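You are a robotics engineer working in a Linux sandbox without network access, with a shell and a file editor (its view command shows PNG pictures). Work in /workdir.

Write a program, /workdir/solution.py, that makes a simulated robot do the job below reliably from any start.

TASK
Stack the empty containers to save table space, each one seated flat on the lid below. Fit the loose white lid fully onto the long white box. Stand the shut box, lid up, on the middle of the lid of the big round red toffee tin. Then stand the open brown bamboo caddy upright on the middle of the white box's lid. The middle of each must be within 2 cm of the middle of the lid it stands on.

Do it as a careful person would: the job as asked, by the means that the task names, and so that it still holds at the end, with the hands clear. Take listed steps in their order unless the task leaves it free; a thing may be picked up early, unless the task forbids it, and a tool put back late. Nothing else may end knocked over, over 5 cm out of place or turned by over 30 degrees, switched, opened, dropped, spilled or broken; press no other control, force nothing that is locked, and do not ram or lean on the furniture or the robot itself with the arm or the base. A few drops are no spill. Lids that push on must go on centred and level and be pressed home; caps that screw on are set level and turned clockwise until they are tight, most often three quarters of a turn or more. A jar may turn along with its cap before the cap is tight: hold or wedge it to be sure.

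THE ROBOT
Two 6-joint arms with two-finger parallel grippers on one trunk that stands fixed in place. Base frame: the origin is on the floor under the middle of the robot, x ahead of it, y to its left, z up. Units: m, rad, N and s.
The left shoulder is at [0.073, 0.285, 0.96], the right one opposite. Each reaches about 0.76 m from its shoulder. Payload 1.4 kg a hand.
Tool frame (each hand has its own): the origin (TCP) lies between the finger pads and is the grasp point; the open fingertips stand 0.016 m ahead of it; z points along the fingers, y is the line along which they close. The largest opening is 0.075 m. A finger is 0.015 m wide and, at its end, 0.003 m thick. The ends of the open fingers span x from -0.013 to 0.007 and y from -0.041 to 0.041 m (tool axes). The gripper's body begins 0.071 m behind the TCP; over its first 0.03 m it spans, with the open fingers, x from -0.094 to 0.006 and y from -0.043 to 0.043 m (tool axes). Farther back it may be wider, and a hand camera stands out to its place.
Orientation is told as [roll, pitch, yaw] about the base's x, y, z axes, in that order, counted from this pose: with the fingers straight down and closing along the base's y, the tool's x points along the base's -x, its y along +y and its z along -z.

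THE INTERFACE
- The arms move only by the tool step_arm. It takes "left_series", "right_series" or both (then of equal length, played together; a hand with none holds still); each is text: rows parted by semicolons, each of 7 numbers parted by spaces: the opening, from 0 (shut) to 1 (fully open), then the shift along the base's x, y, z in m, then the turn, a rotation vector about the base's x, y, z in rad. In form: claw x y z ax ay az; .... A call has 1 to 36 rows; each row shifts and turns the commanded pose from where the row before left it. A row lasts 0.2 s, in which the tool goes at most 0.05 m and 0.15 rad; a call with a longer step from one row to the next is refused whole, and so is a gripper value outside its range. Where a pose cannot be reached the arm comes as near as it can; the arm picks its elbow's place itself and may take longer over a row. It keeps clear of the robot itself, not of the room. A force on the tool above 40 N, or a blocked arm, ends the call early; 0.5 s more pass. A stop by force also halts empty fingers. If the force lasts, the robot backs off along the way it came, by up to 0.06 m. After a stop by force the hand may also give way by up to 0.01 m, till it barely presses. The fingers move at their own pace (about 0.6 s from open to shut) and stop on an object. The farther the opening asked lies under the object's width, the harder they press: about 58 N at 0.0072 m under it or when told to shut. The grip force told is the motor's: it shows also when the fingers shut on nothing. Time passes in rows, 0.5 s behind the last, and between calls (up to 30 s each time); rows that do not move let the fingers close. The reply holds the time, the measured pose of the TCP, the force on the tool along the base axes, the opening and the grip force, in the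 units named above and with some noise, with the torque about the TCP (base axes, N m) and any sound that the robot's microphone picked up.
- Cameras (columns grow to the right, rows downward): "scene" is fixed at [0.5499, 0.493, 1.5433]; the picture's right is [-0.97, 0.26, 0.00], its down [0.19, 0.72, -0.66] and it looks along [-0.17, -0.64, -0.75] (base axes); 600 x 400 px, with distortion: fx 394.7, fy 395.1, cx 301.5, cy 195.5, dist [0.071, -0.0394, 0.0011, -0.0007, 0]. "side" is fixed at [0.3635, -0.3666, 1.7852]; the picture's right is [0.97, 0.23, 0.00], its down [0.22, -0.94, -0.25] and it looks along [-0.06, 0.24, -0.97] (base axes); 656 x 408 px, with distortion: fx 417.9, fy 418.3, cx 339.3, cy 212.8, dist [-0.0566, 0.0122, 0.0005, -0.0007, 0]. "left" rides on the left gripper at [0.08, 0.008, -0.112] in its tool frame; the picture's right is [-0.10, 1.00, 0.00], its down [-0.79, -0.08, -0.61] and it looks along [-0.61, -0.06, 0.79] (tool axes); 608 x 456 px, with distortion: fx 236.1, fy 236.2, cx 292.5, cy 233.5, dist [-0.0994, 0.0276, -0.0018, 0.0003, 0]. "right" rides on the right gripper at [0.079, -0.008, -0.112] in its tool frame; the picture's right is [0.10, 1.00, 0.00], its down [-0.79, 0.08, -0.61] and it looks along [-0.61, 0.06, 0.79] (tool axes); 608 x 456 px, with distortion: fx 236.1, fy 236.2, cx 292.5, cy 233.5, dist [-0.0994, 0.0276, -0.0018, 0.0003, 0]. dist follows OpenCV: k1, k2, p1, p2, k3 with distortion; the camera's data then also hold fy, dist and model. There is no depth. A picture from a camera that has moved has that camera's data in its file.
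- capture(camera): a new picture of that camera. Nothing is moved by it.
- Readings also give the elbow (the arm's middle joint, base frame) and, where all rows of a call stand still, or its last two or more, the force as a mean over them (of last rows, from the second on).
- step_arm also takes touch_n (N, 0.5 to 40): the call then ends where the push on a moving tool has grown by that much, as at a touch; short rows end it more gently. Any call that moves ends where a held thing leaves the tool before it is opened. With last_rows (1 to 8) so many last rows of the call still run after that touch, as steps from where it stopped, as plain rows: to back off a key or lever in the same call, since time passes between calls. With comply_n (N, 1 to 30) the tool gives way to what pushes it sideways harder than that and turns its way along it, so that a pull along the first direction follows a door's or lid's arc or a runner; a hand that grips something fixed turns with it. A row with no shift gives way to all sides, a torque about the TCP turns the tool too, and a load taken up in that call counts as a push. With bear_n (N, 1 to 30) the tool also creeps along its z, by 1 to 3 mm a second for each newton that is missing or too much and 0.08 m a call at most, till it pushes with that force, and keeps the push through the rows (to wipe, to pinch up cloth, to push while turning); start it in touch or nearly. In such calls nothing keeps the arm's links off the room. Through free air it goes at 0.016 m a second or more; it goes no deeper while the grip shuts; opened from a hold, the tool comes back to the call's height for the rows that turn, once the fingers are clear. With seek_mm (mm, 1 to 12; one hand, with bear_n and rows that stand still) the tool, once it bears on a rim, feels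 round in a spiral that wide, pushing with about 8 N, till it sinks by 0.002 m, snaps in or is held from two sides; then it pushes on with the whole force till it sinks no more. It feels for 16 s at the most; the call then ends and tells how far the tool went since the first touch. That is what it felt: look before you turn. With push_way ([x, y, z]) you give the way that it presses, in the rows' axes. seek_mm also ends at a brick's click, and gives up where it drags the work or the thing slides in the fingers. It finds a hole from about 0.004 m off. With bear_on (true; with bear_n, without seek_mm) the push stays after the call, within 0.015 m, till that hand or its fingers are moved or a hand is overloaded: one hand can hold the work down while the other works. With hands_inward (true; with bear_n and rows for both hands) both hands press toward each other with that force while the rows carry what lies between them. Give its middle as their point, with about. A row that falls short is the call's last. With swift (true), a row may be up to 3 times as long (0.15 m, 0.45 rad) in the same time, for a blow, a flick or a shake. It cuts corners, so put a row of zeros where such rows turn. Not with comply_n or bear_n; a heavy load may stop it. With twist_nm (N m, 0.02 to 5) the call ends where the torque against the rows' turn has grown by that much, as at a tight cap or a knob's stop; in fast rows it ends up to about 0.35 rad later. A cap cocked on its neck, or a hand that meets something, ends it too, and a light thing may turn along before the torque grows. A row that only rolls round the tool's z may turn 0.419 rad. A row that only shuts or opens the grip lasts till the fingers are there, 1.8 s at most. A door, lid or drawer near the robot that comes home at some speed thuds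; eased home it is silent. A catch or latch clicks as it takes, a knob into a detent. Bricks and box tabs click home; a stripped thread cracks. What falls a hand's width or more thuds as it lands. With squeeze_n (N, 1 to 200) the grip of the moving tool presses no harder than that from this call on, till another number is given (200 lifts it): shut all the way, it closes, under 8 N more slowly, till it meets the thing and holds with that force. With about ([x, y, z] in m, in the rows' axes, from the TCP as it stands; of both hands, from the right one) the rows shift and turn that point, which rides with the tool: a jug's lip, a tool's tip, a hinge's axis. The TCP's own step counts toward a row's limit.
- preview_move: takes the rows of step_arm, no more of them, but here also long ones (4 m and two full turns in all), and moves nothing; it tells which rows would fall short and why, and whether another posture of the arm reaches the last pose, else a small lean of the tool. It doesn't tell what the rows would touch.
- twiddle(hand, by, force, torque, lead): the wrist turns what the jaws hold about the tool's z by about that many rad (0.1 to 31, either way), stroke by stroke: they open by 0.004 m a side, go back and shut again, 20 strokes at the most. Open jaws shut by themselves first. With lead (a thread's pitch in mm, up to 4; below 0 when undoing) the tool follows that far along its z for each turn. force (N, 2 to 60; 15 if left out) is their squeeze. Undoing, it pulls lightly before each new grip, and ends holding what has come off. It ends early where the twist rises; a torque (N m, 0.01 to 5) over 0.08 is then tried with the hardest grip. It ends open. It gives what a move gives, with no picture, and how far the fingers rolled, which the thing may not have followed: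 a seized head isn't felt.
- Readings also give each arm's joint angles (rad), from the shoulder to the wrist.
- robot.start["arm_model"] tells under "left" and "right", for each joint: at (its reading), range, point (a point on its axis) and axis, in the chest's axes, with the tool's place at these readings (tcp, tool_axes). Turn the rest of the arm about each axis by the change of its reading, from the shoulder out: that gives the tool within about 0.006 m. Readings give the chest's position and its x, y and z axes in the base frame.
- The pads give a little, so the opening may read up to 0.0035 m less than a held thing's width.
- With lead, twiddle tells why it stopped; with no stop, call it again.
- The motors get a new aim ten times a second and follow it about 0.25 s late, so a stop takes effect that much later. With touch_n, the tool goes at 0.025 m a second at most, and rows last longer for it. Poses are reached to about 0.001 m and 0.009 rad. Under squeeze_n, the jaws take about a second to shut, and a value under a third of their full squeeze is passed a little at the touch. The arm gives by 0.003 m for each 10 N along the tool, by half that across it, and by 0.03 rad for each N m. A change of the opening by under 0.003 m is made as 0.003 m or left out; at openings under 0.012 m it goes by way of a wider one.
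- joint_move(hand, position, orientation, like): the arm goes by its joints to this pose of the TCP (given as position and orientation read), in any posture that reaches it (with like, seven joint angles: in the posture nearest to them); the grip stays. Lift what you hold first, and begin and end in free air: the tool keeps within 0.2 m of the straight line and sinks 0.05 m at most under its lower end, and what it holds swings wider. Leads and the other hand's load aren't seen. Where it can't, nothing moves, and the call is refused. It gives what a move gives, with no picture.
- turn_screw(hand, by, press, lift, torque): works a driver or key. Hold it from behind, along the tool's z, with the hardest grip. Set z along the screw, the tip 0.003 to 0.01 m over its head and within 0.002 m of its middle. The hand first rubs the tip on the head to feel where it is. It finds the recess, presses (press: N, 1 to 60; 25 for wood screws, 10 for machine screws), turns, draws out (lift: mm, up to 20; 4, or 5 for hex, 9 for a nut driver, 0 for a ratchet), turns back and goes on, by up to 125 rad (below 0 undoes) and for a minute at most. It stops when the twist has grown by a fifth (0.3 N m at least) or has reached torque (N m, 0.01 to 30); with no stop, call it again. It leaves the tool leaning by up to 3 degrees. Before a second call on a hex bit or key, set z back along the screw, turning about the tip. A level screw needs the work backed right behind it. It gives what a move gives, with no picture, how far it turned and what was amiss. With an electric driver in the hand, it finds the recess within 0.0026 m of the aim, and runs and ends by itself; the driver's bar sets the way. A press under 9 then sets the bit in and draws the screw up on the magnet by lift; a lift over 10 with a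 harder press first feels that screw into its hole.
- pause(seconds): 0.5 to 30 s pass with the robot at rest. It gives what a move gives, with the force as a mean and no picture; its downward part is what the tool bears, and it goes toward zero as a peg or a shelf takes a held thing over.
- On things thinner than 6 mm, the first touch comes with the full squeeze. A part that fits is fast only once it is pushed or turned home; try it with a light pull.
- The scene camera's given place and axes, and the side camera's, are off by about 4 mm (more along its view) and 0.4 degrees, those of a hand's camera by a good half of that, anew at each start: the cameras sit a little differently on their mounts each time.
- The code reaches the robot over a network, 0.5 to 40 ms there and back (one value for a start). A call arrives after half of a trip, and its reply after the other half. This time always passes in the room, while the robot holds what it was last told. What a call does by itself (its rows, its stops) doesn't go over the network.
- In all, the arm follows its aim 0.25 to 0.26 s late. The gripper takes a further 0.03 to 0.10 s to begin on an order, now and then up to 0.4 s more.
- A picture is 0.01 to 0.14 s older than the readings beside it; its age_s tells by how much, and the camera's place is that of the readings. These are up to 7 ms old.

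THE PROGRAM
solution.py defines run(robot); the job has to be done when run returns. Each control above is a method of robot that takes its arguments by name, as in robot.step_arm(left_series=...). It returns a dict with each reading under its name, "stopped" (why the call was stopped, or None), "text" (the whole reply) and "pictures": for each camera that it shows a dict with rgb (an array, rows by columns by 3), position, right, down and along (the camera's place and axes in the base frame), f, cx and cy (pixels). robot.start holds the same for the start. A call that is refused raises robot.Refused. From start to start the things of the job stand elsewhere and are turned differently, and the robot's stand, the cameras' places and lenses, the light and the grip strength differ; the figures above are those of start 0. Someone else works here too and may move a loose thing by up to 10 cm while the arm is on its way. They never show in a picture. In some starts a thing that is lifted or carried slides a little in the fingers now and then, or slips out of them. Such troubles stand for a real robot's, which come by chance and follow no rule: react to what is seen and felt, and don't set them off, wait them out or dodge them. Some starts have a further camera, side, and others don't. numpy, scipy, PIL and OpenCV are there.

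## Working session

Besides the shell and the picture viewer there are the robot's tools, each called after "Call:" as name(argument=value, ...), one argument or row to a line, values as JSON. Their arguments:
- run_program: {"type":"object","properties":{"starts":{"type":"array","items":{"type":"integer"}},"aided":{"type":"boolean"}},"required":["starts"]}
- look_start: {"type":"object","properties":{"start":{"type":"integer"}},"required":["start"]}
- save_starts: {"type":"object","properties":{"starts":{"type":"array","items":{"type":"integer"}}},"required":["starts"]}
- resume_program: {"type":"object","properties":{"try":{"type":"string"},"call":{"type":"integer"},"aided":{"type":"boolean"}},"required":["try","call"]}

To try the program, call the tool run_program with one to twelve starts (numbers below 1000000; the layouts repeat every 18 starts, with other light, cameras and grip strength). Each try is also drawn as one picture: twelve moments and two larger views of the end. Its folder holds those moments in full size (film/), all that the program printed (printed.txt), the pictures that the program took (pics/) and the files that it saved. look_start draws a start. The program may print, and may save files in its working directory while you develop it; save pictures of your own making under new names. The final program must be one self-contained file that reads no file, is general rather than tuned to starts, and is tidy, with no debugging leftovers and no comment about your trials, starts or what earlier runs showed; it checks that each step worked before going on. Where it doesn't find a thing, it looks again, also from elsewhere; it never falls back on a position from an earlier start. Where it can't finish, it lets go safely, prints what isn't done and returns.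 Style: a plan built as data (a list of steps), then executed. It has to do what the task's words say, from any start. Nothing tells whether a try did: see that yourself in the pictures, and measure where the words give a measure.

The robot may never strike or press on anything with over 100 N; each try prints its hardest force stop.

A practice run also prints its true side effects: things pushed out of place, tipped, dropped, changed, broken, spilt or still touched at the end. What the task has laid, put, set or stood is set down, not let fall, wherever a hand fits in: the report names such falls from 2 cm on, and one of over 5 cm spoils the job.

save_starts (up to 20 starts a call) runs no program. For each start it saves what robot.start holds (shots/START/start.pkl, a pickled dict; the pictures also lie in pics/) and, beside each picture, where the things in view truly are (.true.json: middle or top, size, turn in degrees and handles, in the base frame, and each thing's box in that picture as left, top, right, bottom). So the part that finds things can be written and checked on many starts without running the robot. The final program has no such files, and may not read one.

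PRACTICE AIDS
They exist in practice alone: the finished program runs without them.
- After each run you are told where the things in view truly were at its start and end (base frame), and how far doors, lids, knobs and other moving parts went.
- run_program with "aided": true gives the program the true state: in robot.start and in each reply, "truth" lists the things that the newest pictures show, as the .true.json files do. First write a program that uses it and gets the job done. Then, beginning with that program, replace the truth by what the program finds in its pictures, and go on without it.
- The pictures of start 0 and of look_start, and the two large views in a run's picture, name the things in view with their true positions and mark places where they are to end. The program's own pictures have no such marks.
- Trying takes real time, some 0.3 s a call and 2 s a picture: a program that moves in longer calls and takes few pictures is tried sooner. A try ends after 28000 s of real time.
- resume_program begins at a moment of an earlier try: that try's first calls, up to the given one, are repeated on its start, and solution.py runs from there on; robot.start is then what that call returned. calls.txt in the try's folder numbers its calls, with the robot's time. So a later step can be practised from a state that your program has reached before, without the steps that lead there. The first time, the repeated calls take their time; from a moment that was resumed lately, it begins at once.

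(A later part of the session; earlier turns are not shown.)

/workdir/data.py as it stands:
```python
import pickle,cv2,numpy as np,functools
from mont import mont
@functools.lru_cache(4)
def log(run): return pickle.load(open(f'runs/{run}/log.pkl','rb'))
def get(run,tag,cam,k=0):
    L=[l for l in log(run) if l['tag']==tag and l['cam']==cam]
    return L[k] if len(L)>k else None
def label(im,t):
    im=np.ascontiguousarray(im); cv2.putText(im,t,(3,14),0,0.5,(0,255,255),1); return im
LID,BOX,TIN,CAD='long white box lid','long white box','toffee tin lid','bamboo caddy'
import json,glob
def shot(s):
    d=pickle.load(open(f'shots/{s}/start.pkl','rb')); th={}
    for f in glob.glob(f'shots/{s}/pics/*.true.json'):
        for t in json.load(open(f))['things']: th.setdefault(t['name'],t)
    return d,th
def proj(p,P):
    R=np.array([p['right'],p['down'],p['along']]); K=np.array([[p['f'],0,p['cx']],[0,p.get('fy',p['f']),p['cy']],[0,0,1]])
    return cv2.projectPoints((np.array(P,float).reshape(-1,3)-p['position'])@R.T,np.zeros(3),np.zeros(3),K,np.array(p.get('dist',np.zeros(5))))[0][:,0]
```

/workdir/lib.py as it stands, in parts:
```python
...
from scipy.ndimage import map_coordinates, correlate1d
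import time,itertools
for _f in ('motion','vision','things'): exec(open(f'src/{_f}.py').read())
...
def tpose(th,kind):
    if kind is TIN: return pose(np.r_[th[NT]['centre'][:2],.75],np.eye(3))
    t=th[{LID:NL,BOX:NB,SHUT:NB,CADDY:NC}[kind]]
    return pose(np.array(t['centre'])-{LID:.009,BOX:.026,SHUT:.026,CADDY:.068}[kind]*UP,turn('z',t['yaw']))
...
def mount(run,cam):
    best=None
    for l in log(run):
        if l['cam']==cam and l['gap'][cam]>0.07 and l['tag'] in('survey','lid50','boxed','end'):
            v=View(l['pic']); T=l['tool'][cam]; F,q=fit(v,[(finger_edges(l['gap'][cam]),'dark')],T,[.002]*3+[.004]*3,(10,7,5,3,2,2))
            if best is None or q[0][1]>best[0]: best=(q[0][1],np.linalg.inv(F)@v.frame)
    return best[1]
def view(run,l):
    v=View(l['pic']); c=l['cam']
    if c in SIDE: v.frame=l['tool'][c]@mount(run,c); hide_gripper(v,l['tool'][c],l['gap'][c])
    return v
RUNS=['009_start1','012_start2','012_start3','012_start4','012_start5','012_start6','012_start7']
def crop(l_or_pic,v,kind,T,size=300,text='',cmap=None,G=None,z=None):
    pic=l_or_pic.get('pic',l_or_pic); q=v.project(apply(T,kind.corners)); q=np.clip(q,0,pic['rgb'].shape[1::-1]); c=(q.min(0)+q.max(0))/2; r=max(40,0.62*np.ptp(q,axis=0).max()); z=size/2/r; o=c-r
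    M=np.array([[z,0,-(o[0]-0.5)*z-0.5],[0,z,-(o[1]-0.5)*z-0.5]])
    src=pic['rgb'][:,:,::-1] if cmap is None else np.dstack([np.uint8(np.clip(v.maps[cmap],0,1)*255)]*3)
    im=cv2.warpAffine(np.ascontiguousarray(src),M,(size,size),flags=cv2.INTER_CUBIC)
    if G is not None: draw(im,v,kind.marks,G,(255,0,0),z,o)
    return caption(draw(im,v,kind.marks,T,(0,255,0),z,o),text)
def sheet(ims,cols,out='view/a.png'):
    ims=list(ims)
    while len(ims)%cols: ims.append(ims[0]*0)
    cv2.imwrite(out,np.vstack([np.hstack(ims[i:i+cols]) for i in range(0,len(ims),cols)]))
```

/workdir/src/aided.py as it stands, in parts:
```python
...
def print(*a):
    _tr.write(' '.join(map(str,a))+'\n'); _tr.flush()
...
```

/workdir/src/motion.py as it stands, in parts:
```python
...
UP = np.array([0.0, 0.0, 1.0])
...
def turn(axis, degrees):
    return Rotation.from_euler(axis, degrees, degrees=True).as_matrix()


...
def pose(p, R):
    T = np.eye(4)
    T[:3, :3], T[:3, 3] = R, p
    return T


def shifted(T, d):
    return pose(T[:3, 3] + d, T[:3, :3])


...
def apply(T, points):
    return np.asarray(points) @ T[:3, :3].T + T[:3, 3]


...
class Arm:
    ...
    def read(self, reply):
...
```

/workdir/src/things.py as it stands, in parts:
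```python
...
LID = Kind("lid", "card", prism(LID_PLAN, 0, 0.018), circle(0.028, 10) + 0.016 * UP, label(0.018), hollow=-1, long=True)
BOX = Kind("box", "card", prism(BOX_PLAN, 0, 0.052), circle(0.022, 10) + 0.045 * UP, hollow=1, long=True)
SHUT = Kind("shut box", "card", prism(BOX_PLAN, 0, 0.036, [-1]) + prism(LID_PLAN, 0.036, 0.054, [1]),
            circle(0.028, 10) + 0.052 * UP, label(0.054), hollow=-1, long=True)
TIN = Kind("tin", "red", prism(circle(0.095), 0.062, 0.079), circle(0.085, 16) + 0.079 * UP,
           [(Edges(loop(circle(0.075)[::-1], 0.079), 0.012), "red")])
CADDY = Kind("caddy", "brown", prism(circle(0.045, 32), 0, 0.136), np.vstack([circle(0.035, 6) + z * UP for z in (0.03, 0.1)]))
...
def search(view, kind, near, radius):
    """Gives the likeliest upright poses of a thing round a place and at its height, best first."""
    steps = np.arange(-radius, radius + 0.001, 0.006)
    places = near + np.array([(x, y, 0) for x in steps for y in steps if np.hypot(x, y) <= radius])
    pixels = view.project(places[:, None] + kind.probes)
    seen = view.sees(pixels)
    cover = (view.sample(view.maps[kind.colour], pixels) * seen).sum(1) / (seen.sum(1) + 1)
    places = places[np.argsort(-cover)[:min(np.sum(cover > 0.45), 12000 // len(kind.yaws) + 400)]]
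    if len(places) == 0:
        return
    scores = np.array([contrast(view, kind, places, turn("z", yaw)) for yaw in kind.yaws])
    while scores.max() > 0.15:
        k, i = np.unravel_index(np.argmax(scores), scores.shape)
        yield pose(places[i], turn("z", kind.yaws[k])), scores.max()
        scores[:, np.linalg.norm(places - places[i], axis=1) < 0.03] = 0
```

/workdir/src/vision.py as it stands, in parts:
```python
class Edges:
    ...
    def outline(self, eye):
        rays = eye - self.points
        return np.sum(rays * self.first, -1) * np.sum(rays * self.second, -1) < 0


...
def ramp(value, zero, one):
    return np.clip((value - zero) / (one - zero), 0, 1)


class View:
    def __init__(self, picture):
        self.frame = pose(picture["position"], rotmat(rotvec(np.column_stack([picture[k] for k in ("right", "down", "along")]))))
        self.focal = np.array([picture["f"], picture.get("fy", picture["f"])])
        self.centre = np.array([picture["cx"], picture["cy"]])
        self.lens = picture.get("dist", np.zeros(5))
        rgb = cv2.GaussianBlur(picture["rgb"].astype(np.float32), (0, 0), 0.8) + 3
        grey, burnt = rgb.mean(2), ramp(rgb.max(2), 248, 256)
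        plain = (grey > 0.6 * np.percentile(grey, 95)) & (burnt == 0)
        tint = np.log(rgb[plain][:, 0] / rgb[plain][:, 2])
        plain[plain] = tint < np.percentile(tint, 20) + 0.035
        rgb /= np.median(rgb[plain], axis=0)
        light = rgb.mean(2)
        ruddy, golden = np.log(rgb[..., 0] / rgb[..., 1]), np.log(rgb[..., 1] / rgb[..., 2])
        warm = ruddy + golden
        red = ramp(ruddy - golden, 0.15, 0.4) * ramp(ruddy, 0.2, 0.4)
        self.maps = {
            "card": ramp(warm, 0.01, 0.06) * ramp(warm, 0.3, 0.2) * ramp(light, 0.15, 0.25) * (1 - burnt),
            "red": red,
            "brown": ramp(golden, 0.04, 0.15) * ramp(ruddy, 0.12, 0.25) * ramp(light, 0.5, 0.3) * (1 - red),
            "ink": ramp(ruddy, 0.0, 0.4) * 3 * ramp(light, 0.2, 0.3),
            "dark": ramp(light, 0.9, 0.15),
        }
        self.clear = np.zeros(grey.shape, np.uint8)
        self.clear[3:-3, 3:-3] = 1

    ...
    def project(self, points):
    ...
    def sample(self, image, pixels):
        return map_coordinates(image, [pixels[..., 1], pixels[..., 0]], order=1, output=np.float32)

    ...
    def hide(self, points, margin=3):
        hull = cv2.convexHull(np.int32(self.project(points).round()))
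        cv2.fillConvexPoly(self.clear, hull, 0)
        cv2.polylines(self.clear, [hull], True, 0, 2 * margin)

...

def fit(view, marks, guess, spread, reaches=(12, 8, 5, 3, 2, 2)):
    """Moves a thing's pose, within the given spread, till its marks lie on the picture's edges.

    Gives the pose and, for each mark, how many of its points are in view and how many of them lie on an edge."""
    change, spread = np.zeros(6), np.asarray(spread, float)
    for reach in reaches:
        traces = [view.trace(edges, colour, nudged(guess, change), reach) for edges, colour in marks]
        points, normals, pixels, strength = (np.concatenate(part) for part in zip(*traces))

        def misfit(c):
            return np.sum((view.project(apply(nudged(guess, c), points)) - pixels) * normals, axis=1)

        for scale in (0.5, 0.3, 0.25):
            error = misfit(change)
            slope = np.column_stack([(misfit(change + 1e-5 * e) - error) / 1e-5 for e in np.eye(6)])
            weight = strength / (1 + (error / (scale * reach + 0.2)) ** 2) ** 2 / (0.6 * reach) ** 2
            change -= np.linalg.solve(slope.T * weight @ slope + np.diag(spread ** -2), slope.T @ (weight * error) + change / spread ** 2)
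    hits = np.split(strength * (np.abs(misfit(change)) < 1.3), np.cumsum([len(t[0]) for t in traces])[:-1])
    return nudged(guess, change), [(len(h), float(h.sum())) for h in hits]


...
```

View /workdir/view/a.png

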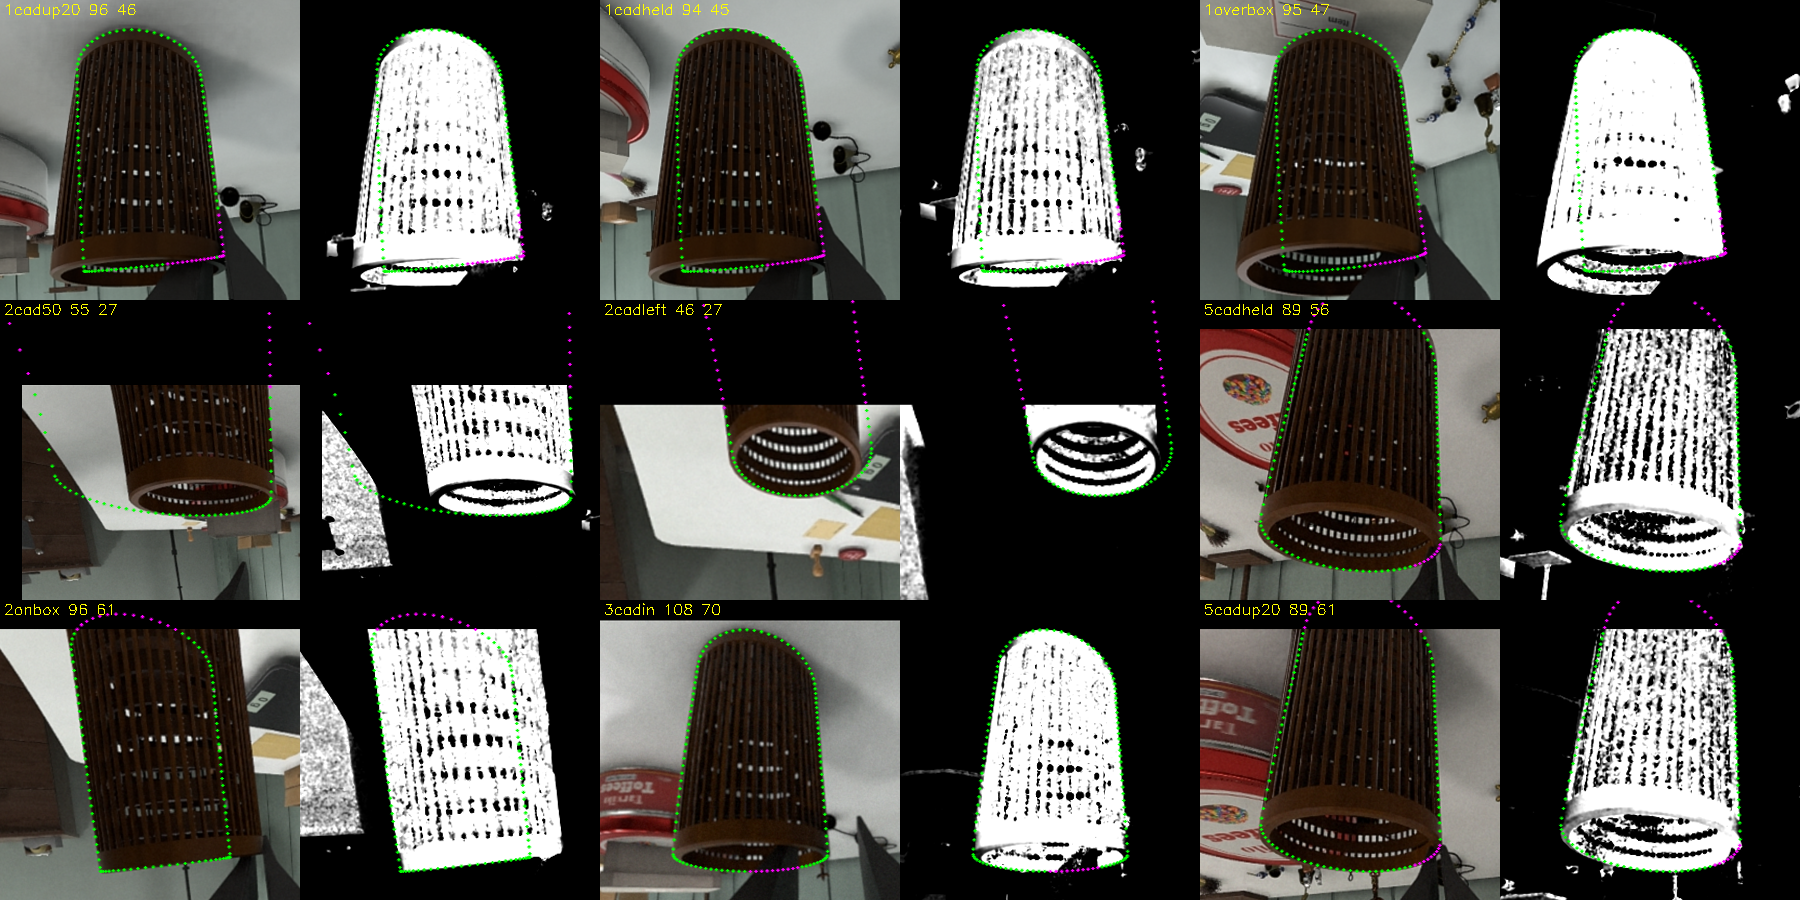

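```bash
cd /workdir && python - <<'E'
s=open('src/vision.py').read()
s=s.replace("""            "brown": ramp(golden, 0.04, 0.15) * ramp(ruddy, 0.12, 0.25) * ramp(light, 0.5, 0.3) * (1 - red),
""","""            "brown": cv2.morphologyEx(brown, cv2.MORPH_CLOSE, cv2.getStructuringElement(cv2.MORPH_ELLIPSE, (11, 11))),
""").replace("""        self.maps = {""","""        brown = ramp(golden, 0.04, 0.15) * ramp(ruddy, 0.12, 0.25) * ramp(light, 0.5, 0.3) * (1 - red)
        self.maps = {""")
s=s.replace("""def fit(view, marks, guess, spread, reaches=(12, 8, 5, 3, 2, 2)):""","""def fit(view, marks, guess, spread, slack):""")
s=s.replace("""    for reach in reaches:
""","""    pixel = np.linalg.norm(apply(guess, marks[0][0].points.mean(0)) - view.eye) / view.focal[0]
    for reach in np.maximum(2, np.geomspace(slack, 0.001, 6) // pixel):
""")
s=s.replace("(np.abs(misfit(change)) < 1.3)","(np.abs(misfit(change)) < 0.7 * reach)")
open('src/vision.py','w').write(s)
s=open('lib.py').read()
s=s.replace("(10,7,5,3,2,2))","0.005)")
open('lib.py','w').write(s)
s=open('src/things.py').read()
s=s.replace("yield pose(places[i], turn(\"z\", kind.yaws[k])), scores.max()","yield pose(places[i], turn(\"z\", kind.yaws[k]))")
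s+='''

STANDING = [0.012, 0.012, 0.008, 0.025, 0.025, 0.1]


def match(view, kind, guess, spread=STANDING, slack=0.012):
    """Fits a thing near a guess; gives a grade from 0 (it is not there) to 1, and the pose."""
    T, support = fit(view, kind.marks, guess, spread, slack)
    whole = kind.marks[0][0].outline(apply(np.linalg.inv(T), view.eye)).sum()
    in_view, hits = support[0]
    shade = view.sample(view.maps["dark"], view.project(apply(T, kind.probes))).mean()
    if hits < 0.55 * in_view or hits < 0.25 * whole or kind.hollow * (shade - 0.3) < 0:
        return 0.0, T
    return 2 * hits / (in_view + whole), T


def locate(view, kind, guess, radius=0.13):
    """Gives the best grade and pose of a thing that stands within a radius of a guess."""
    guesses = [guess, *islice(search(view, kind, guess[:3, 3], radius), 3)]
    return max((match(view, kind, T) for T in guesses), key=lambda found: found[0])
'''
open('src/things.py','w').write(s)
E
sed -i 's/^import time,itertools/import time,itertools\nfrom itertools import islice/' lib.py
cat > s4.py <<'E'
from lib import *
import sys
rng=np.random.default_rng(0)
cases={'lid':[(t,'right',LID) for t in('lid140','lid50')],'box':[(t,'right',BOX) for t in('lid140','lid50','lidheld','beside')],'shut':[(t,'right',SHUT) for t in('lidon','pressed','box130','box70','boxleft','boxed')],
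'tin':[(t,'right',TIN) for t in('boxheld','overtin','ontin','boxleft','boxed')]+[(t,'left',TIN) for t in('cadheld','overbox','cadleft')],'cad':[(t,'left',CADDY) for t in('cad50','cadin','released','cadleft','end')],'stack':[(t,'left',SHUT) for t in('boxed','cadheld','overbox','cadleft')]}
res=[]
for tag,cam,kind in cases[sys.argv[1]]:
    print('%-8s'%tag,end='')
    for run in RUNS:
        l=get(run,tag,cam)
        if l is None: print('%-24s'%'',end=''); continue
        v=view(run,l); G=tpose(l['all'],kind)
        if kind is BOX and tag in('lidheld','beside'): v.hide(apply(tpose(l['all'],LID),LID.corners),6)
        if kind is TIN and tag in('boxheld','overtin','ontin'): v.hide(apply(tpose(l['all'],SHUT),SHUT.corners),6)
        if kind is not CADDY and tag in('cadheld','overbox'): v.hide(apply(tpose(l['all'],CADDY),CADDY.corners),6)
        g,F=locate(v,kind,shifted(G,rng.normal(size=3)*[.004,.004,.003]))
        d=(apply(F,kind.height/2*UP)-apply(G,kind.height/2*UP))*1e3
        sh=v.sample(v.maps['dark'],v.project(apply(F,kind.probes))).mean()
        print('|%.2f %.2f %3.0f %3.0f %3.0f  '%(g,sh,*d),end=''); res.append((g,run,l,v,F,kind))
    print()
res.sort(key=lambda r:r[0]); ims=[]
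for g,run,l,v,F,kind in res[int(sys.argv[2]):][:9]: ims+=[crop(l,v,kind,F,text=f"{run[-1]}{l['tag']} {g:.2f}"),crop(l,v,kind,F,cmap=kind.colour)]
sheet(ims,6,f'view/{sys.argv[1]}.png')
E
for k in lid box shut tin cad stack; do echo $k; python s4.py $k 0; done
```

```text
lid
lid140  |1.00 0.01   5   4   4  |1.00 0.00 -13  -5   0  |1.00 0.06  -3  -2   3  |1.00 0.00   1   2   4  |1.00 0.03   7   1   5  |1.00 0.07  -2  12   3  |0.88 0.00  -5   6   5  
lid50   |1.00 0.05   3   5   1  |0.92 0.03  -9  -7  -0  |1.00 0.06  -3  -1   2  |1.00 0.03  -1   2   2  |1.00 0.09   2   3   4  |1.00 0.08  -3   9   2  |0.95 0.04  -6   2   1  
box
lid140  |0.77 0.48   6  11   6  |0.00 0.00   0  -9   1  |0.72 0.30  -6  -4   1  |0.00 0.14  -5  -4   2  |0.00 0.00  -9  -1  -4  |0.00 0.16   0  -1  -4  |0.66 0.50 -14  -0  -1  
lid50   |0.67 0.37   5  11   4  |0.00 0.00   4   0  -2  |0.00 0.22  -5  -3  -1  |0.00 0.00  -4  -4  -3  |0.00 0.00   2   1   1  |0.00 0.08  -0   7  -3  |0.00 0.12   6  -9   4  
lidheld |0.68 0.50   6  11   5  |0.00 0.00  -1   6   6  |0.00 0.29  -5  -5   0  |0.00 0.00  -5  -4   0  |0.00 0.00  -5   2   1  |0.00 0.04  -0  -3  -4  |0.00 0.17  -3  -9   4  
beside  |0.70 0.71   4   4   3                          |0.71 0.69  -2  -5  -0  |0.75 0.67  -1  -9   4  |0.75 0.67   2 -10   7  |0.68 0.65   0   7   2  |0.72 0.69  -3  -5  -1  
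shut
lidon   |0.95 0.01   4   1   4                          |0.94 0.01  -2  -2   3  |0.95 0.02   1  -2   5  |0.00 0.09  -2  -5  11  |0.94 0.01   2   5   3  |0.93 0.02  -3  -0   1  
pressed |0.95 0.01   4   3   3                          |0.93 0.00  -2  -3   2  |0.93 0.00   2  -2   5  |0.00 0.15  -1  -6  11  |0.94 0.00   1   6   1  |0.91 0.00  -3   1   1  
box130  |0.68 0.00   7  -2   3  |0.00 0.60 -10   9  -5  |0.75 0.00  -4  -3   1  |0.82 0.01  -2  -6   4  |0.00 0.20   7   4   0  |0.78 0.00   6   2   3  |0.83 0.00  -5   0   3  
box70   |0.79 0.04   5  -0   0  |0.00 0.65  -6   6  -4  |0.84 0.05  -3  -1  -0  |0.87 0.01  -2  -6   4  |0.00 0.27  -8  -7  -0  |0.90 0.03   4   1   2  |0.98 0.04  -4  -1   2  
boxleft |0.72 0.26   2   3   5  |0.00 0.70  -4  -2 -12  |0.74 0.21  -2   2   3  |0.68 0.12  -2  18  18  |0.44 0.23   4  15   5  |0.74 0.24  -2   5   9  |0.67 0.18  -3   4   3  
boxed   |0.59 0.17  -8   4   3  |0.00 0.71  -3 -13  -9  |0.66 0.07  -2 -15   1  |0.00 0.27  -5  -8  -5  |0.00 0.72   5   0  -4  |0.70 0.00  -6   2  17  |0.69 0.27  19  -0  12  
tin
boxheld |0.00 0.06   1  -1   2  |0.00 0.88  14  -8   0  |0.00 0.09   0   3  -7  |0.00 0.71  -5  -2   0  |0.00 0.65  -9  -0  -2  |0.00 0.06  -3  -2  -1  |0.00 0.62  14  -2   7  
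overtin |0.45 0.59   6   8  -0  |0.00 0.59  -2   2  -3  |0.50 0.56   0   7  -1  |0.00 0.45  -6  -2   2  |0.00 0.51   6   3   3  |0.46 0.29   1  11   5  |0.37 0.52   1   6   5  
ontin   |0.57 0.58   6   6  -0  |0.00 0.56  -1   3  -6  |0.45 0.44   2   4  -2  |0.00 0.34  -3  -0   7  |0.79 0.78   7  21  14  |0.44 0.45   0   9   4  |0.00 0.43  -0  -0   6  
boxleft |0.64 0.65   9   5  -1  |0.50 0.61 -11   1 -10  |0.56 0.41   0   6  -2  |0.59 0.53   5  26  12  |0.77 0.81  10  17  17  |0.63 0.54   3  11   4  |0.65 0.57  -0  12  -4  
boxed   |0.79 0.71   4  15  -9  |0.00 0.70   1 -14  -2  |0.79 0.67  14   9 -16  |0.79 0.74  30   1  -4  |0.89 0.75  24 -15  -8  |0.56 0.64   4  18   7  |0.74 0.76  23   8   5  
cadheld |0.48 0.29   5  -7  16  |0.00 0.72  -9   2  -2  |0.42 0.67   5  -1   7  |0.52 0.58   3  -6   8  |0.00 0.58   4   3   3  |0.00 0.21   4   7  -1  |0.41 0.76 -10  -8  -0  
overbox |0.00 0.21  -2   0  -0  |0.00 0.00  -4  -4   1  |0.00 0.36  -3   2  -1  |0.00 0.18   2   4   2  |0.65 0.39 -10  15 -12  |0.00 0.35  -2   6  -0  |0.00 0.29   1  -1  -6  
cadleft |0.00 0.48  11 -20   4  |0.00 0.00  -1   0  -3  |0.00 0.47  10 -14  -5  |0.00 0.36   9  -2   0  |0.63 0.46 -13  15 -18  |0.00 0.31  -5  11   6  |0.00 0.37  -3 -10  -8  
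cad
cad50   |0.77 0.88   4  -4   6  |0.00 0.51   3   2   1  |0.75 0.96   5  -3  -0  |0.61 0.65   5   2  -2  |0.79 0.77  -8   1 -10  |0.83 0.80   0   3  -9  |0.69 0.69  -3  -5  -2  
cadin   |0.81 0.98   2  -2   6  |0.65 0.90   4   1 -10  |0.75 0.98   2  -1   1  |0.78 0.90   3   1  -0  |0.74 0.95  -5  -0 -10  |0.81 0.95   0   1  -8  |0.76 1.00  -2  -4  -1  
released                        |0.49 0.36   5   3  -5  |0.78 0.98   2  -5   3  |0.71 0.89   1  -1   4  |0.00 0.46  -7  -0   1  |0.78 0.99   2   4  -5  |0.80 0.97  -0  -1  -1  
cadleft |0.93 1.00   5  -8  12  |0.45 0.19  10   3 -12  |0.86 0.98   6  -8   3  |0.90 0.97   3  -3   3  |0.00 0.37   4  -1   5  |0.94 0.96   5   7  -9  |0.89 0.99   0  -3  -2  
end     |0.51 0.99  17  -4   8  |0.54 0.99 -24  59   1  |0.42 0.99   8  -6   5  |0.00 0.96  -7  -7   3  |0.00 0.96  -7   5   1  |0.44 0.96 -10   2 -13  |0.00 0.93   2   3   6  
stack
boxed   |0.55 0.00  20  -8  11  |0.00 0.33  -5  -1  -3  |0.68 0.00   1  -1  10  |0.59 0.00  -3 -14   1  |0.00 0.40 -19  -2  -7  |0.73 0.00 -14   9 -11  |0.00 0.02   4  -1   3  
cadheld |0.00 0.14   7  -1   1  |0.00 0.97   7   3  -2  |0.00 0.51  -1  -0   0  |0.00 0.00   2  -5   5  |0.00 0.06   1   0   1  |0.00 0.19  -4   4  -1  |0.00 0.89  -1  -8   2  
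overbox |0.00 0.36  -0  -1  -1  |0.00 0.00  -1   6   6  |0.00 0.68  -4   5  -2  |0.00 0.39  -5   1   2  |0.00 0.99  -7  12  -2  |0.00 0.86   2   6  -5  |0.00 0.65  -3  -6   1  
cadleft |0.00 0.81 -11  11   7  |0.00 0.00   6   5   2  |0.00 0.98  -3   0   7  |0.00 0.99  -1   1  10  |0.00 0.30  -5  -2   2  |0.00 0.99   3  12  -6  |0.00 0.95  -1  -8  -1  <string>:36: RuntimeWarning: invalid value encountered in divide
```

```bash
cd /workdir && cat > s5.py <<'E'
from lib import *
import sys
run=sys.argv[1]; ims=[]
for tag,cam in [(t,'right') for t in 'lid140 beside hover hook box130 boxheld overtin boxleft'.split()]+[(t,'left') for t in 'cadheld overbox cadleft'.split()]+[('overbox','right')]:
    l=get(run,tag,cam); ims.append(caption(cv2.resize(l['pic']['rgb'][:,:,::-1],(456,342),interpolation=cv2.INTER_AREA),tag))
sheet(ims,4)
E
python s5.py 012_start6
```

```text
(no output)
```

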